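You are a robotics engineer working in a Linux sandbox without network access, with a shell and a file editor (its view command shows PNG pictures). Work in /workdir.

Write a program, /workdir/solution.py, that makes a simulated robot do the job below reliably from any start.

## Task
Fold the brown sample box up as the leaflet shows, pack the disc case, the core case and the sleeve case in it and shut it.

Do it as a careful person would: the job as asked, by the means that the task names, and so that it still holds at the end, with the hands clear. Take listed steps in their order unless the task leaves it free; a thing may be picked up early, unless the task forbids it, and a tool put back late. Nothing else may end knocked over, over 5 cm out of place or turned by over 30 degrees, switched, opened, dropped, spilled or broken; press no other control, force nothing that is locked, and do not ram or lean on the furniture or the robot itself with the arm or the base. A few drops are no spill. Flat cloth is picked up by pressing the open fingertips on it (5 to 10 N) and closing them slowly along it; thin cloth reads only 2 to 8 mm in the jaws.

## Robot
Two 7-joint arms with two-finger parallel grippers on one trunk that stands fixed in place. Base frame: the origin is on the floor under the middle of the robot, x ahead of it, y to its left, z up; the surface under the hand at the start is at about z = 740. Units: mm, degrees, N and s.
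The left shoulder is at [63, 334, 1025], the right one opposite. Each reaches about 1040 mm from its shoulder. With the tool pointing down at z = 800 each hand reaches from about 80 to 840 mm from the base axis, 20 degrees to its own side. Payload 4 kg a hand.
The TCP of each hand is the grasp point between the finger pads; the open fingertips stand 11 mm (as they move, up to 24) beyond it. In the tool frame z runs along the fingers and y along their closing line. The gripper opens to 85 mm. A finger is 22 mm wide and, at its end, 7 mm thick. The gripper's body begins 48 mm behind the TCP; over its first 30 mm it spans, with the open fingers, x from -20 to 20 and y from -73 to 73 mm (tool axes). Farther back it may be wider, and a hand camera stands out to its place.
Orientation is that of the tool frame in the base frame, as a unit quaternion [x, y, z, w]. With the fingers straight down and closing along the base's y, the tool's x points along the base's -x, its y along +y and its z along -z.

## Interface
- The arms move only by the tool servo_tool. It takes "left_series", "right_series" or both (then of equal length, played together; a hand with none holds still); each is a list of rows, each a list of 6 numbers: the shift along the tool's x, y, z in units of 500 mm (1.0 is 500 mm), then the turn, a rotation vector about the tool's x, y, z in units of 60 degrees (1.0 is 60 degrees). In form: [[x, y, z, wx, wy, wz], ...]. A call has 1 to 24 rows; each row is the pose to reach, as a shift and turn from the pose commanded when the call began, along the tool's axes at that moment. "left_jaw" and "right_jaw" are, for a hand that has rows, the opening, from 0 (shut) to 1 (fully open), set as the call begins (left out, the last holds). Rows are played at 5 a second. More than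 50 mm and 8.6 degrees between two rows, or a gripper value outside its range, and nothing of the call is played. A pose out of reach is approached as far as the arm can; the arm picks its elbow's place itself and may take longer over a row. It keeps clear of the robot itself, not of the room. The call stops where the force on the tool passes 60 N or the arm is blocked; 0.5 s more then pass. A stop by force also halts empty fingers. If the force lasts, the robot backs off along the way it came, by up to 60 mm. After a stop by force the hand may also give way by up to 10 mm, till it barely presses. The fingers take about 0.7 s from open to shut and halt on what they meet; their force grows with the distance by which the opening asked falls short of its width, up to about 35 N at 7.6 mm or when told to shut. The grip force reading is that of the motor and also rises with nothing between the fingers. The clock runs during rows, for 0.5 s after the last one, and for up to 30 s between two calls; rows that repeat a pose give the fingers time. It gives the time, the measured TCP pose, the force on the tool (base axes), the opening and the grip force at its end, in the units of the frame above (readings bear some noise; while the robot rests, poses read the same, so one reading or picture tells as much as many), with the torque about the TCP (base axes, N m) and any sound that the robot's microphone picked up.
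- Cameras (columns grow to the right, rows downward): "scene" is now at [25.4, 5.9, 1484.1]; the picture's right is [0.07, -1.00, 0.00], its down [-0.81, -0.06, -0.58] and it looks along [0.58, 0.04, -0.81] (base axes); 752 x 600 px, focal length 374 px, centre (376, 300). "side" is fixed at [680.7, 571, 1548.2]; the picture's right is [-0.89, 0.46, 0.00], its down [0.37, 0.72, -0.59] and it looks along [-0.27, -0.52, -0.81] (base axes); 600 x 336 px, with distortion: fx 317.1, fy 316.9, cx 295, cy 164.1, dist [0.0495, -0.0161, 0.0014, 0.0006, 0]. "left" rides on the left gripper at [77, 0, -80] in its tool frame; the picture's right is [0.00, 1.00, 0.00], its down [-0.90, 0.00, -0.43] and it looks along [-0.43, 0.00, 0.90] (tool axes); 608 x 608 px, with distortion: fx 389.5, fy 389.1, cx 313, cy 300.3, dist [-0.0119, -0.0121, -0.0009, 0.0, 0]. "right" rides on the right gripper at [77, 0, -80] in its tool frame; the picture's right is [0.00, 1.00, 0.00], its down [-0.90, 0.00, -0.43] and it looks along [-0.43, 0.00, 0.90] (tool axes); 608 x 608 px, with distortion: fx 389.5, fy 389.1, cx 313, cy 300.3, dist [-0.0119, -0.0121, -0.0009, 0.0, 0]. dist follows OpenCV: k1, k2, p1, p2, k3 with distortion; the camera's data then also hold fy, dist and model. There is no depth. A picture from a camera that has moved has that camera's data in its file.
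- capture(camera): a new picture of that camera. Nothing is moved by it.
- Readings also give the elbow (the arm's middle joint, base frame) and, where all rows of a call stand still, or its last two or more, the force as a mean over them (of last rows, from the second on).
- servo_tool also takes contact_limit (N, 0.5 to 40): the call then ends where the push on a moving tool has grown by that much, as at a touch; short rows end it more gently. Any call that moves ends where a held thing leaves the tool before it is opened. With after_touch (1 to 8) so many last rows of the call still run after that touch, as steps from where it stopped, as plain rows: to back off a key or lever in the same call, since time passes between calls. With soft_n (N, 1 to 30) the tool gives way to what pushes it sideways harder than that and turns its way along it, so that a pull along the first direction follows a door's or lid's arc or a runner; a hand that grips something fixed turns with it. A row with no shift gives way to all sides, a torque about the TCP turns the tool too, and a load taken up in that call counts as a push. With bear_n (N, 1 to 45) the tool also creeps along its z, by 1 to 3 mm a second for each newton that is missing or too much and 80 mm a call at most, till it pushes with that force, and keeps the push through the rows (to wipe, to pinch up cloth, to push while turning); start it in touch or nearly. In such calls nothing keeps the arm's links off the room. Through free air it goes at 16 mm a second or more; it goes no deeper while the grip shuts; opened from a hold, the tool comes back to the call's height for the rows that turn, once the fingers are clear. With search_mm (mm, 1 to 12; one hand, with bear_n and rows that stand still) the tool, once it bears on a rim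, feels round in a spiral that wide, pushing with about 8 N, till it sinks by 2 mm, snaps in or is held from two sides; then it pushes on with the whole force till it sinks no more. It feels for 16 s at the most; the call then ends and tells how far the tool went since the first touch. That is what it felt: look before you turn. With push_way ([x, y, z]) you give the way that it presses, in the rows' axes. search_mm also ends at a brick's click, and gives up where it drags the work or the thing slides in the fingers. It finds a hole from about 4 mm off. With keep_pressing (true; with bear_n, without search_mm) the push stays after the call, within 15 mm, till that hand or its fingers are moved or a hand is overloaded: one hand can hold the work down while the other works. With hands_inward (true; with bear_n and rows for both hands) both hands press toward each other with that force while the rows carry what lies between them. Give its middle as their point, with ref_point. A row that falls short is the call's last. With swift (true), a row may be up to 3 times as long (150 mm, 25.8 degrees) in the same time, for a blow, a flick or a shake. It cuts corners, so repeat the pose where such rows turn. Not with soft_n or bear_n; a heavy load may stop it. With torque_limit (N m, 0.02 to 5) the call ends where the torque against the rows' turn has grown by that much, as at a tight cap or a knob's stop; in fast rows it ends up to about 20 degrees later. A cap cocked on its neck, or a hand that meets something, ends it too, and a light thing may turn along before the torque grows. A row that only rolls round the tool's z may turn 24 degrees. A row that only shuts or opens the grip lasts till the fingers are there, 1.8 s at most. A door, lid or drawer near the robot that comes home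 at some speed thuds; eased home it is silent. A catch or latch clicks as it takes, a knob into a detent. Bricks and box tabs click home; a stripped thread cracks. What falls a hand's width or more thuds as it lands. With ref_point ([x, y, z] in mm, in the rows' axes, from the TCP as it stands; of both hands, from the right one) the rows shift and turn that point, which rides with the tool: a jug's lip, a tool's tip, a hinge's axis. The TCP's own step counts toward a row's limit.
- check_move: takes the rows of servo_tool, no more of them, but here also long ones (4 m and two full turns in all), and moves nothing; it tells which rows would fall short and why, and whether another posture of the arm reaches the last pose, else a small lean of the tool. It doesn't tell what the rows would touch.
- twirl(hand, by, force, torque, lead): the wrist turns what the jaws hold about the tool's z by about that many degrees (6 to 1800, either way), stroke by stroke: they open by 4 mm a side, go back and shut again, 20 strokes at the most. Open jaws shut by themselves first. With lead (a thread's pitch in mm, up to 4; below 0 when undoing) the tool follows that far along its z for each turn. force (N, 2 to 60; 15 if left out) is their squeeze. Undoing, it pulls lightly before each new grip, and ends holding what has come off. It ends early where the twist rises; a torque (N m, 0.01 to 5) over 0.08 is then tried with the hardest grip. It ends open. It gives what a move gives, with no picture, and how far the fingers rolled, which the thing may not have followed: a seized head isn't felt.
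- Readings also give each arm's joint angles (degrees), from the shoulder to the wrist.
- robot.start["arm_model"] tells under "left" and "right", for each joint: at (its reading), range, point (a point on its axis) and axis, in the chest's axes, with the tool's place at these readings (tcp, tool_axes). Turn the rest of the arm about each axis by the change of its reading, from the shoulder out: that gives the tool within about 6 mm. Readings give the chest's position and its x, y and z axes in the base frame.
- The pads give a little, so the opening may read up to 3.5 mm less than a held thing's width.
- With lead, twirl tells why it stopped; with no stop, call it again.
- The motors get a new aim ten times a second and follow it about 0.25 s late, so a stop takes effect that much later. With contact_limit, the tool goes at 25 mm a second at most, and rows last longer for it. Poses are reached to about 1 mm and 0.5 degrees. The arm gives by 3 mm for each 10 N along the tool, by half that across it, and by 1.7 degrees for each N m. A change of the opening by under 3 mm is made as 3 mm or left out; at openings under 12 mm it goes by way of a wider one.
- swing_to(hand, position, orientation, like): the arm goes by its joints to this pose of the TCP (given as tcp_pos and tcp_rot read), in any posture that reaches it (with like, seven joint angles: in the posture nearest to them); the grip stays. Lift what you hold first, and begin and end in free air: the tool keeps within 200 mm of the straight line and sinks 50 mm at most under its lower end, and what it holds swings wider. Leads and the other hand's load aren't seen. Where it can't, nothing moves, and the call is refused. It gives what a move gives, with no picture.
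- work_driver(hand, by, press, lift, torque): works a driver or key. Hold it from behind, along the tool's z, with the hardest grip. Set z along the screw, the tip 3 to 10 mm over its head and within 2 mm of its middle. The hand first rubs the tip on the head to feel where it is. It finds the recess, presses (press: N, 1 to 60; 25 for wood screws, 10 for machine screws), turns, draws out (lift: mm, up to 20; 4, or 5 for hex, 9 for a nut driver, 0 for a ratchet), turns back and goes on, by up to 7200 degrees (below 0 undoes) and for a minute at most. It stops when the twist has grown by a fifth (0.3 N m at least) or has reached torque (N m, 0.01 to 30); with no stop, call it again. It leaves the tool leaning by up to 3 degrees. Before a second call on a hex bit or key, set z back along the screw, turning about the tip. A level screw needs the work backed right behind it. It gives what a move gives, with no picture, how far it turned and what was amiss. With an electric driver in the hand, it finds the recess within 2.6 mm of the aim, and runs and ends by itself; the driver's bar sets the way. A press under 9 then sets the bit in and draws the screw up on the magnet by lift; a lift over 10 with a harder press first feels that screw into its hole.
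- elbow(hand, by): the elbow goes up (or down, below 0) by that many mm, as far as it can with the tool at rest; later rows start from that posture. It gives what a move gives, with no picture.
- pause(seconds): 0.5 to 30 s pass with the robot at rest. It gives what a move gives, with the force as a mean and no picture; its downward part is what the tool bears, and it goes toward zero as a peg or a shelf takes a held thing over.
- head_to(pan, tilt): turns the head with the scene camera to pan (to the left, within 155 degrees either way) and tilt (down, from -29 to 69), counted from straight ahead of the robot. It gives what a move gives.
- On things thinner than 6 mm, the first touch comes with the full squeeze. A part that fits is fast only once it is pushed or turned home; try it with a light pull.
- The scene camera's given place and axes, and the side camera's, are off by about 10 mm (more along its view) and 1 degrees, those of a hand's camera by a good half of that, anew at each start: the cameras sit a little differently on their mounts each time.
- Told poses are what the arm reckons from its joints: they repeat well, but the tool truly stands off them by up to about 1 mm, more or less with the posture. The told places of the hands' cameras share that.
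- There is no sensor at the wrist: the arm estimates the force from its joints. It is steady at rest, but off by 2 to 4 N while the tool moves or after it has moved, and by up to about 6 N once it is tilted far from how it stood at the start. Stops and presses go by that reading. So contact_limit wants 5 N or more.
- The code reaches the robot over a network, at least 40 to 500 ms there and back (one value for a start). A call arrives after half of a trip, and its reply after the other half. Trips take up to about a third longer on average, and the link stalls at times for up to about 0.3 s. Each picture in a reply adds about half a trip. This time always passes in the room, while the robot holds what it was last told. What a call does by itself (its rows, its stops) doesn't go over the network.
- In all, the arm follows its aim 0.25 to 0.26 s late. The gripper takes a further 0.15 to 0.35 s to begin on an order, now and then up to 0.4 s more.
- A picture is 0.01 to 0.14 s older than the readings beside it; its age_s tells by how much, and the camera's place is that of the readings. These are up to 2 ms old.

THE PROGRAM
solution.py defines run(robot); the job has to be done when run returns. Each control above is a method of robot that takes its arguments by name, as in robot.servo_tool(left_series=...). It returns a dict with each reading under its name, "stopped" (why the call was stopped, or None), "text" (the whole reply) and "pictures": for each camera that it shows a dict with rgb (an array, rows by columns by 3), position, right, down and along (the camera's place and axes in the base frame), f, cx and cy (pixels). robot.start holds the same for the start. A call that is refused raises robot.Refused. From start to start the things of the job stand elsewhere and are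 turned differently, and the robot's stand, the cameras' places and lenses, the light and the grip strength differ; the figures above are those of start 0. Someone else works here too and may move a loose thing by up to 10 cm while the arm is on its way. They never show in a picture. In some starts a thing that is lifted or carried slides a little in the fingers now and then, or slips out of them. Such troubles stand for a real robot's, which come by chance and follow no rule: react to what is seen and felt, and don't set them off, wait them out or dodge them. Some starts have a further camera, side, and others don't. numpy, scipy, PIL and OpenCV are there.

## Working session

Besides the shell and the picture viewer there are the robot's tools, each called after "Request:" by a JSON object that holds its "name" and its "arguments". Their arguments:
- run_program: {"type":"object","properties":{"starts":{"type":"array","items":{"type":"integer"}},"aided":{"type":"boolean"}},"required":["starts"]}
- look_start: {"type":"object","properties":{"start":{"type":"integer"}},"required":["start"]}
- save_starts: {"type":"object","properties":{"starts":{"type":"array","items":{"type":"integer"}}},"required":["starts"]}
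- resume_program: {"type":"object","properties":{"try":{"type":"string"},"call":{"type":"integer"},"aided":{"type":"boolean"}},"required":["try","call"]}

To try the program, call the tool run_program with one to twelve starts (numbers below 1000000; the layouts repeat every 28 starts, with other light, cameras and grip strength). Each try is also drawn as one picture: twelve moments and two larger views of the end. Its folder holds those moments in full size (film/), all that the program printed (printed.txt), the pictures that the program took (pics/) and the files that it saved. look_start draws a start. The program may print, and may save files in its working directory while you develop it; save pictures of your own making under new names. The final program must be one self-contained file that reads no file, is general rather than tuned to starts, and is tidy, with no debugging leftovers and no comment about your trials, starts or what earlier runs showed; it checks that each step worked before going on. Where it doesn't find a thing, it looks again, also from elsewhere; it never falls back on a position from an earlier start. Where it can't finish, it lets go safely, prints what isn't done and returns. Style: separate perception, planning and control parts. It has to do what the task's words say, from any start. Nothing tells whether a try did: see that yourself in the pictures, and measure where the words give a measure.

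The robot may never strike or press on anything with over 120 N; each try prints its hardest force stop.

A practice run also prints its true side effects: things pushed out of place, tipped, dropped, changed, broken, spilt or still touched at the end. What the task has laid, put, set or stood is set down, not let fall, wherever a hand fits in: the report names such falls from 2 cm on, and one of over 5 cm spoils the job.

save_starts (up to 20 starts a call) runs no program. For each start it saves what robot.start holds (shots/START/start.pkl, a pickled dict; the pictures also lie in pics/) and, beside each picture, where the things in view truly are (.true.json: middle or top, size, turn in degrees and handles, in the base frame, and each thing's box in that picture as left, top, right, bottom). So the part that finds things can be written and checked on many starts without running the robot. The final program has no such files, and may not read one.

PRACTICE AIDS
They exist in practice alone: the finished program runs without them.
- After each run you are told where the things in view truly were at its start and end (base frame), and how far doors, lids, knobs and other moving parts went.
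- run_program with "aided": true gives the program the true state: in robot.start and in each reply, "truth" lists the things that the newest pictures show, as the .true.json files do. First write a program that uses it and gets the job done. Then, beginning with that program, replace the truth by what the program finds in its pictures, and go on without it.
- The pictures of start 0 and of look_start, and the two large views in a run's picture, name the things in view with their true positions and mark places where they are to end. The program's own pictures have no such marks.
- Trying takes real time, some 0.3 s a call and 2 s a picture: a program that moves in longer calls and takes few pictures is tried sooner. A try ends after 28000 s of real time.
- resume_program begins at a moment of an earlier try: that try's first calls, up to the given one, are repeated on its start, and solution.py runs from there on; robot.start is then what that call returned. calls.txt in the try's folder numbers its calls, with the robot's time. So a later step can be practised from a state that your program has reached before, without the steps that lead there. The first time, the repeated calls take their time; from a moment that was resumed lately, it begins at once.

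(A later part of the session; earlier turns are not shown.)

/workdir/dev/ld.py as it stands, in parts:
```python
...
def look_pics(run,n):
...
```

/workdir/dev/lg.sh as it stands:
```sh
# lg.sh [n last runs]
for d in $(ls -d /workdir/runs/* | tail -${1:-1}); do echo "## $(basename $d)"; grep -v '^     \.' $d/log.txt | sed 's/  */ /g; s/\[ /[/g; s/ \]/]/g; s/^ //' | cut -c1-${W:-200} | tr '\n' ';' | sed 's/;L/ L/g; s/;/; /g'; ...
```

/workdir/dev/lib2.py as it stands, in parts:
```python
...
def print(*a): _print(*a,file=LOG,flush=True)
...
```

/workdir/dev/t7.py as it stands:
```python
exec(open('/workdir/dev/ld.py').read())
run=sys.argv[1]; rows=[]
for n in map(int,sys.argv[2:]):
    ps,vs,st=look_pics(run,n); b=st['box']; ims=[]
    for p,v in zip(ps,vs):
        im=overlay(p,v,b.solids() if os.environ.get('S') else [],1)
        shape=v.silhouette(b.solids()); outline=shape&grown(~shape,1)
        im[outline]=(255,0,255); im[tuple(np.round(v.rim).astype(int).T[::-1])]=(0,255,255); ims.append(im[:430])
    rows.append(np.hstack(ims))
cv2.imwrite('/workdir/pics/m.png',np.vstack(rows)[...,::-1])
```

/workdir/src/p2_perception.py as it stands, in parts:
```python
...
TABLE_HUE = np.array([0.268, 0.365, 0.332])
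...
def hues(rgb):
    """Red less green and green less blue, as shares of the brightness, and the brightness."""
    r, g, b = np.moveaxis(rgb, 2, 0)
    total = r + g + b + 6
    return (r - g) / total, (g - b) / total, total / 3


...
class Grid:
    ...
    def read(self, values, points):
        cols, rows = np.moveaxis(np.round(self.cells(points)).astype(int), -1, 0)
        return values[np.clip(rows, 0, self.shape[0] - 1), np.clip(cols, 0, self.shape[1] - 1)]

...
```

Request:
{"name": "run_program", "arguments": {"starts": [10,11,12,13,14,15,17,18], "aided": true}}

```text
start 10: the program ran to its end; ended at 639 s after 265 calls; force stops 0; side effects: none; picture: runs/051_start10/film.png
truly, at the start (base frame, mm): brown sample box middle [545.0, -13.0, 741.0], turned 162.0 degrees; disc case middle [323.0, 278.0, 750.0], turned -64.0 degrees; brown sample box inside top [545.0, -15.0, 743.0], turned 162.0 degrees; core case middle [466.0, 282.0, 750.0], turned -138.0 degrees; sleeve case middle [387.0, -336.0, 750.0], turned -22.0 degrees; brown sample box lid middle [497.0, -165.0, 741.0], turned to -0.0 degrees (shut 90.0, open 0.0); brown sample box back wall middle [520.0, -91.0, 741.0], turned to -0.0 degrees (shut 90.0, open 0.0); brown sample box left lid wing middle [603.0, -201.0, 741.0], turned to 0.0 degrees (shut 90.0, open 0.0); brown sample box lid flap middle [475.0, -234.0, 741.0], turned to 0.0 degrees (shut 90.0, open 0.0); brown sample box left back ear middle [637.0, -128.0, 741.0], turned to 0.0 degrees (shut 90.0, open 0.0); brown sample box right lid wing middle [389.0, -133.0, 741.0], turned to 0.0 degrees (shut 90.0, open 0.0); brown sample box right back ear middle [404.0, -54.0, 741.0], turned to 0.0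 degrees (shut 90.0, open 0.0); brown sample box left side middle [662.0, -50.0, 741.0], turned to 0.0 degrees (shut 90.0, open 0.0); brown sample box right side middle [429.0, 24.0, 741.0], turned to 0.0 degrees (shut 90.0, open 0.0); brown sample box right front ear middle [454.0, 104.0, 741.0], turned to -0.0 degrees (shut 90.0, open 0.0); brown sample box front wall middle [570.0, 65.0, 741.0], turned to -0.0 degrees (shut 90.0, open 0.0)
truly, at the end (base frame, mm): brown sample box middle [432.0, 54.0, 741.0], turned -180.0 degrees; disc case middle [488.0, 49.0, 753.0], turned 180.0 degrees; brown sample box inside top [432.0, 52.0, 743.0], turned -180.0 degrees; core case middle [433.0, 50.0, 753.0], turned -180.0 degrees; sleeve case middle [382.0, 49.0, 753.0], turned 0.0 degrees
truly, parts that move: brown sample box lid turns from 90 (shut) to 0 (open) degrees: -0 at the start, -0.1 to 95.2 on the way, 95.2 at the end; brown sample box back wall turns from 90 (shut) to 0 (open) degrees: -0 at the start, -0.3 to 90.6 on the way, 87.1 at the end; brown sample box left lid wing turns from 90 (shut) to 0 (open) degrees: 0 at the start, 0 to 172 on the way, 97.1 at the end; brown sample box lid flap turns from 90 (shut) to 0 (open) degrees: 0 at the start, 0 to 101.8 on the way, 84.2 at the end; brown sample box left back ear turns from 90 (shut) to 0 (open) degrees: 0 at the start, -15.8 to 161 on the way, 89.3 at the end; brown sample box right lid wing turns from 90 (shut) to 0 (open) degrees: 0 at the start, 0 to 172 on the way, 97 at the end; brown sample box right back ear turns from 90 (shut) to 0 (open) degrees: 0 at the start, -24.2 to 158.3 on the way, 89.3 at the end; brown sample box left side turns from 90 (shut) to 0 (open) degrees: 0 at the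 start, 0 to 141.6 on the way, 89.5 at the end
The box is folded, packed and shut.

start 11: the program ran to its end; ended at 690 s after 288 calls; force stops 0; side effects: none; picture: runs/051_start11/film.png
truly, at the start (base frame, mm): brown sample box middle [391.0, -90.0, 741.0], turned -66.0 degrees; disc case middle [337.0, 262.0, 750.0], turned -118.0 degrees; brown sample box inside top [393.0, -90.0, 743.0], turned -66.0 degrees; core case middle [449.0, 159.0, 750.0], turned -56.0 degrees; sleeve case middle [539.0, -279.0, 750.0], turned 180.0 degrees; brown sample box left lid wing middle [493.0, 78.0, 741.0], turned to 0.0 degrees (shut 90.0, open 0.0); brown sample box left back ear middle [416.0, 54.0, 741.0], turned to 0.0 degrees (shut 90.0, open 0.0); brown sample box right side middle [441.0, -202.0, 741.0], turned to 0.0 degrees (shut 90.0, open 0.0); brown sample box right back ear middle [516.0, -168.0, 741.0], turned to 0.0 degrees (shut 90.0, open 0.0); brown sample box lid flap middle [603.0, 4.0, 741.0], turned to 0.0 degrees (shut 90.0, open 0.0); brown sample box lid middle [537.0, -25.0, 741.0], turned to -0.0 degrees (shut 90.0, open 0.0); brown sample box right front ear middle [365.0, -236.0, 741.0], turned to -0.0 degrees (shut 90.0, open 0.0); brown sample box right lid wing middle [585.0, -126.0, 741.0], turned to 0.0 degrees (shut 90.0, open 0.0); brown sample box left side middle [341.0, 21.0, 741.0], turned to 0.0 degrees (shut 90.0, open 0.0); leaflet middle [768.0, -230.0, 873.0], turned -96.0 degrees; brown sample box back wall middle [466.0, -57.0, 741.0], turned to -0.0 degrees (shut 90.0, open 0.0)
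truly, at the end (base frame, mm): brown sample box middle [426.0, 53.0, 741.0], turned -179.0 degrees; disc case middle [481.0, 49.0, 753.0], turned 180.0 degrees; brown sample box inside top [426.0, 51.0, 743.0], turned -179.0 degrees; core case middle [426.0, 48.0, 753.0], turned 1.0 degrees; sleeve case middle [371.0, 47.0, 753.0], turned -179.0 degrees
truly, parts that move: brown sample box left lid wing turns from 90 (shut) to 0 (open) degrees: 0 at the start, 0 to 172 on the way, 96.2 at the end; brown sample box left back ear turns from 90 (shut) to 0 (open) degrees: 0 at the start, -19.2 to 159.3 on the way, 89.4 at the end; brown sample box right side turns from 90 (shut) to 0 (open) degrees: 0 at the start, 0 to 144.5 on the way, 89.7 at the end; brown sample box right back ear turns from 90 (shut) to 0 (open) degrees: 0 at the start, -24 to 160.8 on the way, 90.9 at the end; brown sample box lid flap turns from 90 (shut) to 0 (open) degrees: 0 at the start, 0 to 101 on the way, 84.2 at the end; brown sample box lid turns from 90 (shut) to 0 (open) degrees: -0 at the start, -0 to 95.2 on the way, 95.2 at the end; brown sample box right front ear turns from 90 (shut) to 0 (open) degrees: -0 at the start, -24.1 to 158.2 on the way, 89.5 at the end; brown sample box right lid wing turns from 90 (shut) to 0 (open) degrees: 0 at the start, 0 to 172 on the way, 97.1 at the end
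The box is folded, packed and shut.

start 12: the program ran to its end; ended at 676 s after 298 calls; force stops 1, the hardest at 76 N; side effects: none; picture: runs/051_start12/film.png
truly, at the start (base frame, mm): brown sample box middle [381.0, 12.0, 741.0], turned -101.0 degrees; disc case middle [398.0, 224.0, 750.0], turned 161.0 degrees; brown sample box inside top [383.0, 12.0, 743.0], turned -101.0 degrees; core case middle [584.0, 184.0, 750.0], turned -156.0 degrees; sleeve case middle [372.0, -225.0, 750.0], turned 47.0 degrees; brown sample box left back ear middle [485.0, 116.0, 741.0], turned to 0.0 degrees (shut 90.0, open 0.0); brown sample box left side middle [405.0, 132.0, 741.0], turned to 0.0 degrees (shut 90.0, open 0.0); brown sample box left lid wing middle [562.0, 91.0, 741.0], turned to 0.0 degrees (shut 90.0, open 0.0); brown sample box left front ear middle [323.0, 148.0, 741.0], turned to -0.0 degrees (shut 90.0, open 0.0); brown sample box right back ear middle [438.0, -123.0, 741.0], turned to 0.0 degrees (shut 90.0, open 0.0); brown sample box right lid wing middle [518.0, -129.0, 741.0], turned to 0.0 degrees (shut 90.0, open 0.0); brown sample box right side middle [358.0, -107.0, 741.0], turned to 0.0 degrees (shut 90.0, open 0.0); brown sample box back wall middle [462.0, -4.0, 741.0], turned to -0.0 degrees (shut 90.0, open 0.0); brown sample box lid middle [538.0, -19.0, 741.0], turned to -0.0 degrees (shut 90.0, open 0.0); brown sample box right front ear middle [275.0, -91.0, 741.0], turned to -0.0 degrees (shut 90.0, open 0.0); brown sample box lid flap middle [609.0, -33.0, 741.0], turned to 0.0 degrees (shut 90.0, open 0.0)
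truly, at the end (base frame, mm): brown sample box middle [416.0, 57.0, 741.0], turned -180.0 degrees; disc case middle [472.0, 54.0, 753.0], turned -180.0 degrees; brown sample box inside top [416.0, 55.0, 743.0], turned -180.0 degrees; core case middle [418.0, 54.0, 753.0], turned -180.0 degrees; sleeve case middle [362.0, 51.0, 753.0], turned -180.0 degrees
truly, parts that move: brown sample box left back ear turns from 90 (shut) to 0 (open) degrees: 0 at the start, -22.3 to 160.6 on the way, 89.3 at the end; brown sample box left side turns from 90 (shut) to 0 (open) degrees: 0 at the start, 0 to 143.9 on the way, 89.5 at the end; brown sample box left lid wing turns from 90 (shut) to 0 (open) degrees: 0 at the start, 0 to 172 on the way, 96.7 at the end; brown sample box left front ear turns from 90 (shut) to 0 (open) degrees: -0 at the start, -22.3 to 158.9 on the way, 89.5 at the end; brown sample box right back ear turns from 90 (shut) to 0 (open) degrees: 0 at the start, -23.4 to 160.9 on the way, 89.7 at the end; brown sample box right lid wing turns from 90 (shut) to 0 (open) degrees: 0 at the start, 0 to 172 on the way, 96.6 at the end; brown sample box right side turns from 90 (shut) to 0 (open) degrees: 0 at the start, 0 to 144.3 on the way, 88.3 at the end; brown sample box back wall turns from 90 (shut) to 0 (open) degrees: -0 at the start, -0.3 to 90.6 on the way, 87.3 at the end
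The box is folded, packed and shut.

start 13: the program ran to its end; ended at 656 s after 289 calls; force stops 0; side effects: none; picture: runs/051_start13/film.png
truly, at the start (base frame, mm): brown sample box middle [612.0, -66.0, 741.0], turned 31.0 degrees; disc case middle [378.0, 100.0, 750.0], turned 156.0 degrees; brown sample box inside top [611.0, -65.0, 743.0], turned 31.0 degrees; core case middle [435.0, 258.0, 750.0], turned -59.0 degrees; sleeve case middle [423.0, -277.0, 750.0], turned -140.0 degrees; brown sample box lid flap middle [492.0, 133.0, 741.0], turned to 0.0 degrees (shut 90.0, open 0.0); brown sample box lid middle [529.0, 70.0, 741.0], turned to -0.0 degrees (shut 90.0, open 0.0); brown sample box right lid wing middle [624.0, 130.0, 741.0], turned to 0.0 degrees (shut 90.0, open 0.0); brown sample box left front ear middle [551.0, -201.0, 741.0], turned to -0.0 degrees (shut 90.0, open 0.0); brown sample box left lid wing middle [432.0, 15.0, 741.0], turned to 0.0 degrees (shut 90.0, open 0.0); brown sample box back wall middle [569.0, 4.0, 741.0], turned to -0.0 degrees (shut 90.0, open 0.0); brown sample box right back ear middle [674.0, 67.0, 741.0], turned to 0.0 degrees (shut 90.0, open 0.0); brown sample box left side middle [507.0, -129.0, 741.0], turned to 0.0 degrees (shut 90.0, open 0.0); brown sample box left back ear middle [465.0, -59.0, 741.0], turned to 0.0 degrees (shut 90.0, open 0.0); brown sample box wall top middle [666.0, -157.0, 741.0], turned to -0.0 degrees (shut 90.0, open 0.0); brown sample box front wall middle [654.0, -136.0, 741.0], turned to -0.0 degrees (shut 90.0, open 0.0)
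truly, at the end (base frame, mm): brown sample box middle [464.0, 55.0, 741.0], turned 180.0 degrees; disc case middle [521.0, 50.0, 753.0], turned -180.0 degrees; brown sample box inside top [464.0, 53.0, 743.0], turned 180.0 degrees; core case middle [464.0, 50.0, 753.0], turned 0.0 degrees; sleeve case middle [409.0, 50.0, 753.0], turned 179.0 degrees
truly, parts that move: brown sample box lid flap turns from 90 (shut) to 0 (open) degrees: 0 at the start, 0 to 101.5 on the way, 85.6 at the end; brown sample box lid turns from 90 (shut) to 0 (open) degrees: -0 at the start, -0 to 94.1 on the way, 94.1 at the end; brown sample box right lid wing turns from 90 (shut) to 0 (open) degrees: 0 at the start, 0 to 172 on the way, 96.7 at the end; brown sample box left front ear turns from 90 (shut) to 0 (open) degrees: -0 at the start, -20.8 to 155.2 on the way, 89.5 at the end; brown sample box left lid wing turns from 90 (shut) to 0 (open) degrees: 0 at the start, 0 to 172 on the way, 96.7 at the end; brown sample box back wall turns from 90 (shut) to 0 (open) degrees: -0 at the start, -0.7 to 90.6 on the way, 87.7 at the end; brown sample box right back ear turns from 90 (shut) to 0 (open) degrees: 0 at the start, -22.5 to 162.4 on the way, 90.2 at the end; brown sample box left side turns from 90 (shut) to 0 (open) degrees: 0 at the start, 0 to 143.3 on the way, 89.3 at the end
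The box is folded, packed and shut.

start 14: the program ran to its end; ended at 690 s after 301 calls; force stops 0; side effects: none; picture: runs/051_start14/film.png
truly, at the start (base frame, mm): brown sample box middle [521.0, 19.0, 741.0], turned 33.0 degrees; disc case middle [362.0, 279.0, 750.0], turned -28.0 degrees; brown sample box inside top [520.0, 20.0, 743.0], turned 33.0 degrees; core case middle [514.0, 343.0, 750.0], turned -85.0 degrees; sleeve case middle [299.0, -123.0, 750.0], turned 10.0 degrees; brown sample box left front ear middle [465.0, -118.0, 741.0], turned to -0.0 degrees (shut 90.0, open 0.0); brown sample box inner wall middle [592.0, -89.0, 741.0], turned to 0.0 degrees (shut 90.0, open 0.0); brown sample box wall top middle [579.0, -70.0, 741.0], turned to -0.0 degrees (shut 90.0, open 0.0); brown sample box front wall middle [566.0, -50.0, 741.0], turned to -0.0 degrees (shut 90.0, open 0.0); brown sample box left side middle [419.0, -48.0, 741.0], turned to 0.0 degrees (shut 90.0, open 0.0); brown sample box right lid wing middle [527.0, 216.0, 741.0], turned to 0.0 degrees (shut 90.0, open 0.0); brown sample box lid flap middle [394.0, 213.0, 741.0], turned to 0.0 degrees (shut 90.0, open 0.0); brown sample box right front ear middle [669.0, 16.0, 741.0], turned to -0.0 degrees (shut 90.0, open 0.0); brown sample box left back ear middle [375.0, 21.0, 741.0], turned to 0.0 degrees (shut 90.0, open 0.0); brown sample box lid middle [434.0, 152.0, 741.0], turned to -0.0 degrees (shut 90.0, open 0.0); brown sample box back wall middle [476.0, 88.0, 741.0], turned to -0.0 degrees (shut 90.0, open 0.0)
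truly, at the end (base frame, mm): brown sample box middle [421.0, 55.0, 741.0], turned 180.0 degrees; disc case middle [476.0, 49.0, 753.0], turned 0.0 degrees; brown sample box inside top [421.0, 53.0, 743.0], turned 180.0 degrees; core case middle [424.0, 49.0, 753.0], turned 180.0 degrees; sleeve case middle [366.0, 49.0, 753.0], turned 0.0 degrees
truly, parts that move: brown sample box left front ear turns from 90 (shut) to 0 (open) degrees: -0 at the start, -22.1 to 156.6 on the way, 89.5 at the end; brown sample box inner wall turns from 90 (shut) to 0 (open) degrees: 0 at the start, 0 to 136.5 on the way, 92.2 at the end; brown sample box wall top turns from 90 (shut) to 0 (open) degrees: -0 at the start, -0 to 90 on the way, 86.9 at the end; brown sample box front wall turns from 90 (shut) to 0 (open) degrees: -0 at the start, -0.1 to 90.8 on the way, 89.3 at the end; brown sample box left side turns from 90 (shut) to 0 (open) degrees: 0 at the start, 0 to 143.8 on the way, 89.6 at the end; brown sample box right lid wing turns from 90 (shut) to 0 (open) degrees: 0 at the start, 0 to 172 on the way, 97 at the end; brown sample box lid flap turns from 90 (shut) to 0 (open) degrees: 0 at the start, 0 to 101.2 on the way, 84.2 at the end; brown sample box right front ear turns from 90 (shut) to 0 (open) degrees: -0 at the start, -24.1 to 157.8 on the way, 89.5 at the end
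The box is folded, packed and shut.

start 15: the program ran to its end; ended at 646 s after 262 calls; force stops 0; side effects: none; picture: runs/051_start15/film.png
truly, at the start (base frame, mm): brown sample box middle [538.0, -4.0, 741.0], turned -156.0 degrees; disc case middle [418.0, 147.0, 750.0], turned -95.0 degrees; brown sample box inside top [538.0, -5.0, 743.0], turned -156.0 degrees; core case middle [381.0, 347.0, 750.0], turned 26.0 degrees; sleeve case middle [400.0, -369.0, 750.0], turned -9.0 degrees; brown sample box right lid wing middle [501.0, -197.0, 741.0], turned to 0.0 degrees (shut 90.0, open 0.0); brown sample box inner wall middle [485.0, 115.0, 741.0], turned to 0.0 degrees (shut 90.0, open 0.0); brown sample box right back ear middle [459.0, -128.0, 741.0], turned to 0.0 degrees (shut 90.0, open 0.0); brown sample box wall top middle [494.0, 93.0, 741.0], turned to -0.0 degrees (shut 90.0, open 0.0); brown sample box lid middle [602.0, -149.0, 741.0], turned to -0.0 degrees (shut 90.0, open 0.0); brown sample box lid flap middle [632.0, -216.0, 741.0], turned to 0.0 degrees (shut 90.0, open 0.0); brown sample box front wall middle [504.0, 71.0, 741.0], turned to -0.0 degrees (shut 90.0, open 0.0); brown sample box left front ear middle [615.0, 123.0, 741.0], turned to -0.0 degrees (shut 90.0, open 0.0); brown sample box back wall middle [571.0, -79.0, 741.0], turned to -0.0 degrees (shut 90.0, open 0.0); brown sample box right side middle [426.0, -54.0, 741.0], turned to 0.0 degrees (shut 90.0, open 0.0); brown sample box right front ear middle [392.0, 23.0, 741.0], turned to -0.0 degrees (shut 90.0, open 0.0)
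truly, at the end (base frame, mm): brown sample box middle [431.0, 54.0, 741.0], turned 180.0 degrees; disc case middle [485.0, 49.0, 753.0], turned 180.0 degrees; brown sample box inside top [431.0, 52.0, 743.0], turned 180.0 degrees; core case middle [432.0, 49.0, 753.0], turned 0.0 degrees; sleeve case middle [375.0, 49.0, 753.0], turned 0.0 degrees
truly, parts that move: brown sample box right lid wing turns from 90 (shut) to 0 (open) degrees: 0 at the start, 0 to 172 on the way, 97.2 at the end; brown sample box inner wall turns from 90 (shut) to 0 (open) degrees: 0 at the start, 0 to 132.1 on the way, 101.1 at the end; brown sample box right back ear turns from 90 (shut) to 0 (open) degrees: 0 at the start, -20.3 to 163.3 on the way, 90.7 at the end; brown sample box wall top turns from 90 (shut) to 0 (open) degrees: -0 at the start, -0 to 89.2 on the way, 77.7 at the end; brown sample box lid turns from 90 (shut) to 0 (open) degrees: -0 at the start, -0 to 94.2 on the way, 94.2 at the end; brown sample box lid flap turns from 90 (shut) to 0 (open) degrees: 0 at the start, 0 to 97.9 on the way, 85.5 at the end; brown sample box front wall turns from 90 (shut) to 0 (open) degrees: -0 at the start, -0.1 to 90.7 on the way, 89.4 at the end; brown sample box left front ear turns from 90 (shut) to 0 (open) degrees: -0 at the start, -20.6 to 155.3 on the way, 89.5 at the end
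The box is folded, packed and shut.

start 17: the program ran to its end; ended at 705 s after 283 calls; force stops 0; side effects: none; picture: runs/051_start17/film.png
truly, at the start (base frame, mm): brown sample box middle [458.0, 59.0, 741.0], turned 142.0 degrees; disc case middle [278.0, 184.0, 750.0], turned 20.0 degrees; brown sample box inside top [457.0, 57.0, 743.0], turned 142.0 degrees; core case middle [529.0, 339.0, 750.0], turned -10.0 degrees; sleeve case middle [427.0, -299.0, 750.0], turned -4.0 degrees; brown sample box left lid wing middle [446.0, -138.0, 741.0], turned to 0.0 degrees (shut 90.0, open 0.0); brown sample box left back ear middle [503.0, -81.0, 741.0], turned to 0.0 degrees (shut 90.0, open 0.0); brown sample box lid middle [359.0, -66.0, 741.0], turned to -0.0 degrees (shut 90.0, open 0.0); brown sample box back wall middle [407.0, -6.0, 741.0], turned to -0.0 degrees (shut 90.0, open 0.0); brown sample box lid flap middle [314.0, -123.0, 741.0], turned to 0.0 degrees (shut 90.0, open 0.0); brown sample box left side middle [554.0, -17.0, 741.0], turned to 0.0 degrees (shut 90.0, open 0.0); brown sample box right lid wing middle [270.0, 1.0, 741.0], turned to 0.0 degrees (shut 90.0, open 0.0); brown sample box right front ear middle [414.0, 200.0, 741.0], turned to -0.0 degrees (shut 90.0, open 0.0); brown sample box inner wall middle [538.0, 160.0, 741.0], turned to 0.0 degrees (shut 90.0, open 0.0); brown sample box right back ear middle [312.0, 70.0, 741.0], turned to 0.0 degrees (shut 90.0, open 0.0); brown sample box left front ear middle [606.0, 49.0, 741.0], turned to -0.0 degrees (shut 90.0, open 0.0)
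truly, at the end (base frame, mm): brown sample box middle [420.0, 56.0, 741.0], turned 180.0 degrees; disc case middle [476.0, 52.0, 753.0], turned -1.0 degrees; brown sample box inside top [420.0, 55.0, 743.0], turned 180.0 degrees; core case middle [420.0, 52.0, 753.0], turned 0.0 degrees; sleeve case middle [366.0, 51.0, 753.0], turned 0.0 degrees
truly, parts that move: brown sample box left lid wing turns from 90 (shut) to 0 (open) degrees: 0 at the start, 0 to 172 on the way, 96.1 at the end; brown sample box left back ear turns from 90 (shut) to 0 (open) degrees: 0 at the start, -19 to 160.4 on the way, 89.4 at the end; brown sample box lid turns from 90 (shut) to 0 (open) degrees: -0 at the start, -0.1 to 94.2 on the way, 94.2 at the end; brown sample box back wall turns from 90 (shut) to 0 (open) degrees: -0 at the start, -0.3 to 90.6 on the way, 88 at the end; brown sample box lid flap turns from 90 (shut) to 0 (open) degrees: 0 at the start, 0 to 100.7 on the way, 85.2 at the end; brown sample box left side turns from 90 (shut) to 0 (open) degrees: 0 at the start, 0 to 142.7 on the way, 89.4 at the end; brown sample box right lid wing turns from 90 (shut) to 0 (open) degrees: 0 at the start, 0 to 172 on the way, 97.5 at the end; brown sample box right front ear turns from 90 (shut) to 0 (open) degrees: -0 at the start, -23.6 to 157.4 on the way, 89.5 at the end
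The box is folded, packed and shut.

start 18: the program ran to its end; ended at 734 s after 315 calls; force stops 0; side effects: none; picture: runs/051_start18/film.png
truly, at the start (base frame, mm): brown sample box middle [377.0, 119.0, 741.0], turned -100.0 degrees; disc case middle [451.0, 303.0, 750.0], turned 169.0 degrees; brown sample box inside top [379.0, 119.0, 743.0], turned -100.0 degrees; core case middle [543.0, 305.0, 750.0], turned 137.0 degrees; sleeve case middle [410.0, -250.0, 750.0], turned 107.0 degrees; brown sample box right back ear middle [437.0, -14.0, 741.0], turned to 0.0 degrees (shut 90.0, open 0.0); brown sample box right lid wing middle [518.0, -18.0, 741.0], turned to 0.0 degrees (shut 90.0, open 0.0); brown sample box right side middle [356.0, -1.0, 741.0], turned to 0.0 degrees (shut 90.0, open 0.0); brown sample box left back ear middle [478.0, 226.0, 741.0], turned to 0.0 degrees (shut 90.0, open 0.0); brown sample box back wall middle [458.0, 106.0, 741.0], turned to -0.0 degrees (shut 90.0, open 0.0); brown sample box left lid wing middle [555.0, 203.0, 741.0], turned to 0.0 degrees (shut 90.0, open 0.0); brown sample box lid middle [534.0, 93.0, 741.0], turned to -0.0 degrees (shut 90.0, open 0.0); brown sample box right front ear middle [274.0, 13.0, 741.0], turned to -0.0 degrees (shut 90.0, open 0.0); brown sample box left side middle [398.0, 240.0, 741.0], turned to 0.0 degrees (shut 90.0, open 0.0); brown sample box lid flap middle [606.0, 80.0, 741.0], turned to 0.0 degrees (shut 90.0, open 0.0); brown sample box front wall middle [296.0, 133.0, 741.0], turned to -0.0 degrees (shut 90.0, open 0.0)
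truly, at the end (base frame, mm): brown sample box middle [424.0, 54.0, 741.0], turned 179.0 degrees; disc case middle [479.0, 48.0, 753.0], turned 179.0 degrees; brown sample box inside top [424.0, 53.0, 743.0], turned 179.0 degrees; core case middle [424.0, 49.0, 753.0], turned 179.0 degrees; sleeve case middle [371.0, 50.0, 753.0], turned -1.0 degrees
truly, parts that move: brown sample box right back ear turns from 90 (shut) to 0 (open) degrees: 0 at the start, -19 to 163.3 on the way, 89.8 at the end; brown sample box right lid wing turns from 90 (shut) to 0 (open) degrees: 0 at the start, 0 to 172 on the way, 97.2 at the end; brown sample box right side turns from 90 (shut) to 0 (open) degrees: 0 at the start, 0 to 142.7 on the way, 89.2 at the end; brown sample box left back ear turns from 90 (shut) to 0 (open) degrees: 0 at the start, -27.9 to 158.1 on the way, 89.4 at the end; brown sample box back wall turns from 90 (shut) to 0 (open) degrees: -0 at the start, -0.2 to 90.6 on the way, 88.5 at the end; brown sample box left lid wing turns from 90 (shut) to 0 (open) degrees: 0 at the start, 0 to 172 on the way, 96.6 at the end; brown sample box lid turns from 90 (shut) to 0 (open) degrees: -0 at the start, -0.1 to 93.1 on the way, 93.1 at the end; brown sample box right front ear turns from 90 (shut) to 0 (open) degrees: -0 at the start, -19.1 to 159.6 on the way, 89.5 at the end
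The box is folded, packed and shut.
```

```bash
cd /workdir; W=130 bash dev/lg.sh 8
```

```text
## 051_start10
goal [430. 55. 740.2] 180; S13 box[545 -12]162 ag0.54 d[324 277] c[466 282] s[387 -335]; >carry core l44 c0.0 [476 304] L31 ag0.79 c[477 304]; >l:RS c0.0,0.0,1.2 L45 ag0.84 RS87; >slide; l c0.0 L54 box[431 55]180 ag0.81 RS87; >l:LS L70 ag0.81 LS84; >l:5; >l:5; !77 gap2 travel L85 ag0.82 RS81 LS79 RF82 LF82; >r:5; >r:5; !92 gap10 travel L100 RS80 LS81 RB82 LB82; >l:IN L114 IN81/75; >close_front; !130 press/_seat_tabs CLICK | stop 7 (left): HTL L137 ag0.86 FW90 IN99/95; >l:RW L153 ag0.77 RW100; >r:LW L169 ag0.69 LW101/98; >r:FL c0.1,0.2,2.1 L182 ag0.86 FL55/51; >r:LW L194 BW20; >raise_back L204 BW41; >carry disc r74 c0.1 [488 49] L218 ag0.87 d[488 49]; >carry core l74 c0.0 [432 49] L232 c[433 48]; >carry sleeve r74 c0.0 [378 48]; HELD [-3.3 5.6] 0 L247 ag0.88 s[378 48]; >close_lid L264 ag0.89 BW89 LID91/95 FL89/84; END n=265 t=638 r437; 
## 051_start11
goal [425. 55. 739.6] 180; S13 box[391 -91]-66 d[336 262] c[448 160] s[539 -280]; >carry disc r74 c0.0 [284 272] L27 d[283 274]; >carry core l44 c0.0 [460 304] L41 c[460 304]; >r:RS L55 RS71/86; >slide; l c0.3 L64 box[424 54]-180 RS86; >l:LS L80 LS85; >l:5; >l:5; !87 gap2 travel L95 RS79 LS80 RF82 LF82; >r:5; >r:5 L111 RS79 LS77 RB85 LB82; >l:IN L125 IN81/76; >close_front; !141 press/_seat_tabs CLICK | stop 7 (left): HTL L148 FW89 IN99/92; >l:RW L164 RW99; >r:LW L180 LW96; >r:FL c0.1,0.2,2.1 L193 FL51; >r:LW L205 BW21; >raise_back L215 BW40 LID9; >carry disc r74 c0.0 [480 48] L229 d[480 48]; >carry core l74 c0.0 [425 47]; MISHAP 234 carry the core case is not between the fingers L241 c[471 389]; >carry core l74 c0.0 [425 47]; HELD [0. 6.] -0 L255 c[425 47]; >carry sleeve r74 c0.3 [370 47]; HELD [0. 6.1] -0 L270 s[370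 47]; >close_lid L287 BW89 LID91/95 FL89/84; END n=288 t=690 r496; 
## 051_start12
goal [415. 55. 739.9] 180; S13 box[382 12]-101 d[397 224] c[585 189] cE5 s[374 -224]; >carry disc l44 c0.0 [380 304] L27 d[379 303] cE5; >carry core l74 c0.4 [556 272]; HELD [-3.1 0.] 0 L41 c[556 272]; >carry sleeve l44 c0.0 [300 -272] L55 s[301 -273]; >l:LS L69 LS71/86; >slide; l c0.2 L78 box[416 56]-180 LS86; >r:RS L94 RS86; >l:5; >l:5; !101 travel/approach stop 13 (left): the force on the tool passed its limit at 76 N (the readings are from after the stop) (hand o; !101 gap4 travel; !102 gap5 let_go; !103 gap4 let_go; !104 gap2 let_go; !105 gap2 let_go; !106 gap4 travel L108 RS80 LS86 RF82 LF-9; >l:5 L117 RS80 LS79 RF82 LF82; >r:5; >r:5 L133 RS79 LS78 RB85 LB82; >l:IN L147 IN81/72; >close_front; !163 press/_seat_tabs CLICK | stop 7 (left): HTL L170 FW89 IN99/91; >l:RW L186 RW99; >l:LW L202 LW100/98; >r:FL c0.1,0.2,2.1 L215 FL53/50; >r:LW L227 BW18 LID5; >raise_back L237 BW39 LID12; >carry disc l74 c0.0 [471 53] L251 d[473 54]; >carry core l74 c0.0 [416 53] L265 c[416 53]; >carry sleeve l74 c0.0 [361 52] L280 s[361 52]; >close_lid L297 ag0.85 BW88 LID91/95 FL89/84; END n=298 t=676 r447; 
## 051_start13
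goal [465. 55. 740.2] 180; S13 box[611 -66]31 d[377 100] c[433 258] s[422 -276]; >carry disc l44 c0.0 [572 288] L27 d[570 289]; >carry core l44 c0.0 [428 304] L41 c[429 305]; >carry sleeve r44 c0.0 [412 -288] L55 s[412 -288]; >r:LS c0.0,0.1,1.2 L69 LS85; >slide; r c0.4 L79 box[464 55]-180 LS85; >r:RS L95 RS86; >l:5; >l:5; !102 gap9 travel L110 RS80 LS80 RF82 LF82; >r:5; >r:5; !117 gap10 travel L125 RS79 LS80 RB84 LB82; >l:IN L139 IN80/73; >close_front; !155 press/_seat_tabs CLICK | stop 8 (left): HTL L162 FW90 IN99/94; >l:RW L178 RW99; >r:LW L194 LW96; >r:FL c0.1,0.2,2.1 L207 FL55/50; >r:LW L219 BW20; >raise_back L229 BW41 LID6; >carry disc l74 c0.0 [518 49] L243 d[519 48]; >carry core l74 c0.0 [463 49] L257 c[463 49]; >carry sleeve r74 c0.0 [408 49] L271 s[408 49]; >close_lid L288 BW88 LID91/94 FL89/86; END n=289 t=656 r474; 
## 051_start14
goal [430. 55. 740.] 180; S13 box[521 18]33 d[360 281] c[513 342] s[298 -125]; >carry disc l44 c0.0 [364 320]; HELD [0. 5.] 0 L27 d[365 320]; >carry sleeve l44 c0.0 [284 -256]; !33 travel/set_down stop 8 (left): HTL; MISHAP 33 carry  L40 s[283 -256] sE63; >r:LS c0.0,0.0,1.2 L54 LS85 sE63; >slide; r c0.4 L63 box[430 54]-180 LS86 sE43; >r:RS L79 RS86 sE43; >l:5; >l:5; !86 gap9 travel L94 RS80 LS81 RF82 LF82 sE43; >r:5; >r:5; !101 gap10 travel L109 RS79 LS81 RB85 LB83 sE43; >l:IN L123 IN82/76 sE43; >close_front; !139 press/_seat_tabs CLICK | stop 8 (left): HTL L146 box[421 55]180 FW89 IN99/91 sE43; >l:RW; !157 _sweep/fold_panel left OOR: row 9 (row 9: the arm would meet the other arm;  short by 5.0 mm and 0.0 degrees); !159 _sweep/fold_panel left OOR: row 1 (row 1: the arm would meet the other arm;  short by 8.0 mm and 0.0 degrees); !161 _sweep/fold_panel left OOR: row 1 (row 1: the arm would meet the other arm;  short by 8.0 mm and 0.0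 degrees); MISHAP 161 fold_panel ; !163 let_go/until left OOR: row 1 (row 1: the arm would meet the other arm;  short by 11.0 mm and 0.0 degrees); !165 let_go/until left OOR: row 1 (row 1: the arm would meet the other arm;  short by 11.0 mm and 0.0 degrees); !167 let_go/until left OOR: row 1 (row 1: the arm would meet the other arm;  short by 11.0 mm and 0.0 degrees); !170 travel/withdraw left OOR: row 7 (row 7: the arm would meet the other arm;  short by 15.0 mm and 7.0 degrees) L175 RW99 sE43; >r:LW L191 LW96 sE43; >r:FL c0.1,0.2,2.1 L204 FL52 sE43; >r:LW L216 BW21 sE43; >raise_back L226 BW43 sE43; >carry disc l74 c0.0 [475 49] L240 d[475 48] sE43; >carry core l74 c0.0 [420 49] L254 c[422 48] sE43; >carry sleeve l74 c0.0 [365 49]; !262 travel/set_down stop 5 (left): HTL; MISHAP 262 carry  L269 s[295 -215]; >carry sleeve l74 c0.0 [365 49] L283 s[365 49]; >close_lid L300 BW89 LID91/95 FL89/84; END n=301 t=690 r486; 
## 051_start15
goal [430. 55. 740.1] 180; S13 box[536 -3]-156 d[417 146] c[380 347] s[399 -369]; >carry disc l44 c0.0 [508 304] L27 d[507 304]; >r:RS c0.0,0.0,1.2 L41 RS86 LS5/0; >slide; l c0.1 L50 box[429 55]180 RS86; >l:LS L66 LS85; >l:5; >l:5; !73 gap2 travel L81 RS79 LS80 RF82 LF82; >r:5; >r:5; !88 gap10 travel L96 RS79 LS81 RB86 LB83; >l:IN L110 IN81/74; >close_front; !123 leave/close_front stop 3 (left): HTL; !127 press/_seat_tabs CLICK | stop 7 (left): HTL L134 FW90 IN99/91; >l:RW L150 RW99; >r:LW L166 LW96; >r:FL c0.1,0.2,2.1 L179 FL53/49; >r:LW L191 BW16 LID6; >raise_back L201 BW41 LID10; >carry disc l74 c0.0 [484 48] L215 d[484 48]; >carry core l74 c0.0 [429 48] L229 c[429 48]; >carry sleeve r74 c0.0 [374 48] L244 s[374 48]; >close_lid L261 BW88 LID91/94 FL89/86; END n=262 t=646 r434; 
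## 051_start17
goal [430. 55. 740.] 180; S13 box[458 59]142 d[280 184] c[529 338] s[425 -299]; >carry disc r44 c0.0 [284 272] L27 d[285 275]; >r:LS L41 ag0.87 LS85; >slide; l c0.1 L50 box[429 56]180 LS85; >r:RS L66 RS86; >l:5; >l:5; !73 gap4 travel L81 RS79 LS78 RF82 LF82; >r:5; >r:5 L97 RS79 LS78 RB88 LB82; >l:IN L111 IN81/77; >close_front; !127 press/_seat_tabs CLICK | stop 8 (left): HTL L134 box[420 56]180 FW89 IN99/93; >l:RW; !141 _lift_edge/fold_panel left OOR: row 9 (row 9: the arm would meet the other arm;  short by 3.0 mm and 0.0 degrees); !147 _sweep/fold_panel left OOR: row 9 (row 9: the arm would meet the other arm;  short by 7.0 mm and 0.0 degrees); !149 _sweep/fold_panel left OOR: row 1 (row 1: the arm would meet the other arm;  short by 5.0 mm and 0.0 degrees); !151 _sweep/fold_panel stop 2 (left): the arm was blocked (arm near the other arm); MISHAP 151 fold_panel ; !153 let_go/until left OOR: row 1 (row 1: the arm would meet the other arm;  short by 7.0 mm and 0.0 degrees) L161 RW99; >r:LW L177 LW96; >r:FL c0.1,0.2,2.1 L190 FL52; >r:LW L202 BW20; >raise_back L212 BW43; >carry disc r74 c0.0 [475 50] L226 d[475 49]; >carry core l74 c0.0 [420 50] L240 c[420 50]; >carry sleeve r74 c0.0 [364 50]; !244 carry/action stop 1 (right): TOUCH; MISHAP 244 carry the fingers came down on the sleeve case L251 s[431 -248]; >carry sleeve r74 c0.0 [365 50] L265 s[365 50]; >close_lid L282 BW89 LID91/94 FL89/85; END n=283 t=705 r501; 
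## 051_start18
goal [430. 55. 739.8] 180; S13 box[376 119]-100 ag0.78 d[449 301] c[542 303] s[407 -251]; >carry disc l74 c0.0 [412 352]; !17 carry/park stop 1 (left): TOUCH; MISHAP 17 carry the fingers came down on the disc case L24 d[452 372]; >carry core l44 c0.0 [572 320] L38 c[572 320]; >carry sleeve r44 c0.0 [380 -288]; HELD [0. 6.2] -8 L52 ag0.88 s[379 -289]; >l:LS L66 LS82/87 LF0/-13 LB0/-13; >slide; l c0.2 L75 box[428 53]180 LS88 LF0/-13 LB0/-13; >r:RS L91 RS85 LF0/-13; >l:5; >l:5; !98 gap9 travel L106 RS79 LS83 RF82 LF82 LB0/-13; >r:5; >r:5 L122 RS78 LS81 RB86 LB82; >l:IN L136 IN81/76; >close_front; !155 press/_seat_tabs CLICK | stop 6 (left): HTL L162 box[423 53]180 FW90 IN99/92; >l:RW; !173 _sweep/fold_panel left OOR: row 9 (row 9: the arm would meet the other arm;  short by 4.0 mm and 0.0 degrees); !175 _sweep/fold_panel left OOR: row 1 (row 1: the arm would meet the other arm;  short by 4.0 mm and 0.0 degrees); !177 _sweep/fold_panel left OOR: row 1 (row 1: the arm would meet the other arm;  short by 5.0 mm and 0.0 degrees); MISHAP 177 fold_panel ; !179 let_go/until left OOR: row 1 (row 1: the arm would meet the other arm;  short by 11.0 mm and 0.0 degrees); !181 let_go/until left OOR: row 1 (row 1: the arm would meet the other arm;  short by 11.0 mm and 0.0 degrees); !183 let_go/until left OOR: row 1 (row 1: the arm would meet the other arm;  short by 11.0 mm and 0.0 degrees) L189 RW99; >r:LW L205 LW96; >r:FL c0.1,0.2,2.1 L218 ERR[-1.8 -1.2]-0.5 FL54/50; >r:LW L230 ERR[-2. -1.4]0.4 BW21; >raise_back L240 BW44; >carry disc l74 c0.0 [478 47]; !246 travel/set_down stop 7 (left): HTL; MISHAP 246 carry  L253 d[454 335]; >carry disc l74 c0.0 [478 47] L267 d[478 45]; >carry core l74 c0.0 [423 47]; HELD [0. 4.8] -0 L281 c[423 47]; >carry sleeve r74 c0.0 [368 48]; HELD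 [-4.1 4.2] 0 L296 s[368 48]; >close_lid; !310 close_lid/action stop 3 (right): HTL L314 BW89 LID91 FL89; END n=315 t=734 r494; 
```

```bash
cd /workdir; python3 dev/t7.py 051_start10 13 169
```

```text
(no output)
```

View /workdir/pics/m.png

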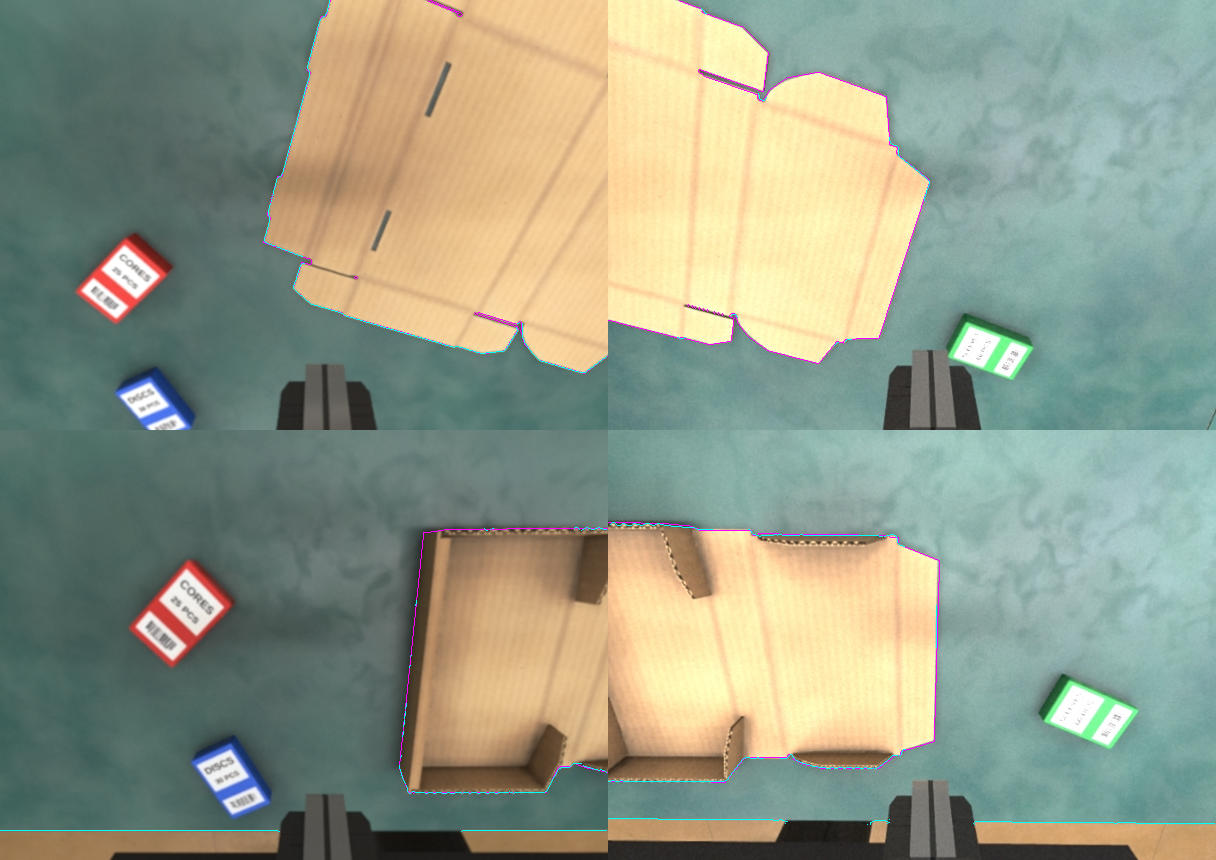

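```bash
cd /workdir; cat > dev/t14.py <<'E'
exec(open('/workdir/dev/ld.py').read())
ps,vs,st=look_pics('051_start10',13)
im=ps[1]['rgb'].astype(float)
for (r,c) in ((150,100),(250,200),(100,200),(300,50),(50,400),(350,100),(345,380),(330,345)):
    px=im[r-2:r+3,c-2:c+3].mean((0,1)); print(px, np.array(hues(px[None,None])).ravel().round(3).tolist(), vs[1].card[r,c], vs[1].table[r,c])
w,y,l=hues(im); g=(w<-0.055)&(abs(y-0.035)<0.06)&(l>40); t=np.median(im[g],0); print(t, TABLE_HUE/TABLE_HUE.sum()*t.sum()/t*100)
E
python3 dev/t14.py
```

```text
[253.6 237.6 174.5] [0.024, 0.094, 223.933] False False
[254.3 241.  178.2] [0.02, 0.092, 226.48] False False
[254.  236.7 174.3] [0.026, 0.093, 223.667] False False
[253.8 235.7 176.4] [0.027, 0.088, 223.987] False False
[137.  169.1 165.4] [-0.067, 0.008, 159.187] False True
[118.1 149.8 145.1] [-0.076, 0.011, 139.64] False True
[252.8 252.5 252.6] [0.0, -0.0, 254.613] False False
[ 74.2 102.5  89.4] [-0.104, 0.048, 90.72] False True
[132. 166. 161.] [ 96.6 104.6  98.1]
```

Request:
{"name": "save_starts", "arguments": {"starts": [100,101,102,103,104,105,106,107,108,109,110,111,112,113,114,115,116,117,118,119]}}

```text
shots/100: start.pkl, pics/000_scene.true.json, pics/000_right.true.json, pics/000_left.true.json, pics/000_side.true.json
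shots/101: start.pkl, pics/000_scene.true.json, pics/000_right.true.json, pics/000_left.true.json, pics/000_side.true.json
shots/102: start.pkl, pics/000_scene.true.json, pics/000_right.true.json, pics/000_left.true.json, pics/000_side.true.json
shots/103: start.pkl, pics/000_scene.true.json, pics/000_right.true.json, pics/000_left.true.json, pics/000_side.true.json
shots/104: start.pkl, pics/000_scene.true.json, pics/000_right.true.json, pics/000_left.true.json, pics/000_side.true.json
shots/105: start.pkl, pics/000_scene.true.json, pics/000_right.true.json, pics/000_left.true.json, pics/000_side.true.json
shots/106: start.pkl, pics/000_scene.true.json, pics/000_right.true.json, pics/000_left.true.json, pics/000_side.true.json
shots/107: start.pkl, pics/000_scene.true.json, pics/000_right.true.json, pics/000_left.true.json, pics/000_side.true.json
shots/108: start.pkl, pics/000_scene.true.json, pics/000_right.true.json, pics/000_left.true.json, pics/000_side.true.json
shots/109: start.pkl, pics/000_scene.true.json, pics/000_right.true.json, pics/000_left.true.json, pics/000_side.true.json
shots/110: start.pkl, pics/000_scene.true.json, pics/000_right.true.json, pics/000_left.true.json, pics/000_side.true.json
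shots/111: start.pkl, pics/000_scene.true.json, pics/000_right.true.json, pics/000_left.true.json, pics/000_side.true.json
shots/112: start.pkl, pics/000_scene.true.json, pics/000_right.true.json, pics/000_left.true.json, pics/000_side.true.json
shots/113: start.pkl, pics/000_scene.true.json, pics/000_right.true.json, pics/000_left.true.json, pics/000_side.true.json
shots/114: start.pkl, pics/000_scene.true.json, pics/000_right.true.json, pics/000_left.true.json, pics/000_side.true.json
shots/115: start.pkl, pics/000_scene.true.json, pics/000_right.true.json, pics/000_left.true.json, pics/000_side.true.json
shots/116: start.pkl, pics/000_scene.true.json, pics/000_right.true.json, pics/000_left.true.json, pics/000_side.true.json
shots/117: start.pkl, pics/000_scene.true.json, pics/000_right.true.json, pics/000_left.true.json, pics/000_side.true.json
shots/118: start.pkl, pics/000_scene.true.json, pics/000_right.true.json, pics/000_left.true.json, pics/000_side.true.json
shots/119: start.pkl, pics/000_scene.true.json, pics/000_right.true.json, pics/000_left.true.json, pics/000_side.true.json
```

Request:
{"name": "save_starts", "arguments": {"starts": [120,121,122,123,124,125,126,127,128,129,130,131,132,133,134,135,136,137,138,139]}}

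```text
shots/120: start.pkl, pics/000_scene.true.json, pics/000_right.true.json, pics/000_left.true.json, pics/000_side.true.json
shots/121: start.pkl, pics/000_scene.true.json, pics/000_right.true.json, pics/000_left.true.json, pics/000_side.true.json
shots/122: start.pkl, pics/000_scene.true.json, pics/000_right.true.json, pics/000_left.true.json, pics/000_side.true.json
shots/123: start.pkl, pics/000_scene.true.json, pics/000_right.true.json, pics/000_left.true.json, pics/000_side.true.json
shots/124: start.pkl, pics/000_scene.true.json, pics/000_right.true.json, pics/000_left.true.json, pics/000_side.true.json
shots/125: start.pkl, pics/000_scene.true.json, pics/000_right.true.json, pics/000_left.true.json, pics/000_side.true.json
shots/126: start.pkl, pics/000_scene.true.json, pics/000_right.true.json, pics/000_left.true.json, pics/000_side.true.json
shots/127: start.pkl, pics/000_scene.true.json, pics/000_right.true.json, pics/000_left.true.json, pics/000_side.true.json
shots/128: start.pkl, pics/000_scene.true.json, pics/000_right.true.json, pics/000_left.true.json, pics/000_side.true.json
shots/129: start.pkl, pics/000_scene.true.json, pics/000_right.true.json, pics/000_left.true.json, pics/000_side.true.json
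shots/130: start.pkl, pics/000_scene.true.json, pics/000_right.true.json, pics/000_left.true.json, pics/000_side.true.json
shots/131: start.pkl, pics/000_scene.true.json, pics/000_right.true.json, pics/000_left.true.json, pics/000_side.true.json
shots/132: start.pkl, pics/000_scene.true.json, pics/000_right.true.json, pics/000_left.true.json, pics/000_side.true.json
shots/133: start.pkl, pics/000_scene.true.json, pics/000_right.true.json, pics/000_left.true.json, pics/000_side.true.json
shots/134: start.pkl, pics/000_scene.true.json, pics/000_right.true.json, pics/000_left.true.json, pics/000_side.true.json
shots/135: start.pkl, pics/000_scene.true.json, pics/000_right.true.json, pics/000_left.true.json, pics/000_side.true.json
shots/136: start.pkl, pics/000_scene.true.json, pics/000_right.true.json, pics/000_left.true.json, pics/000_side.true.json
shots/137: start.pkl, pics/000_scene.true.json, pics/000_right.true.json, pics/000_left.true.json, pics/000_side.true.json
shots/138: start.pkl, pics/000_scene.true.json, pics/000_right.true.json, pics/000_left.true.json, pics/000_side.true.json
shots/139: start.pkl, pics/000_scene.true.json, pics/000_right.true.json, pics/000_left.true.json, pics/000_side.true.json
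```

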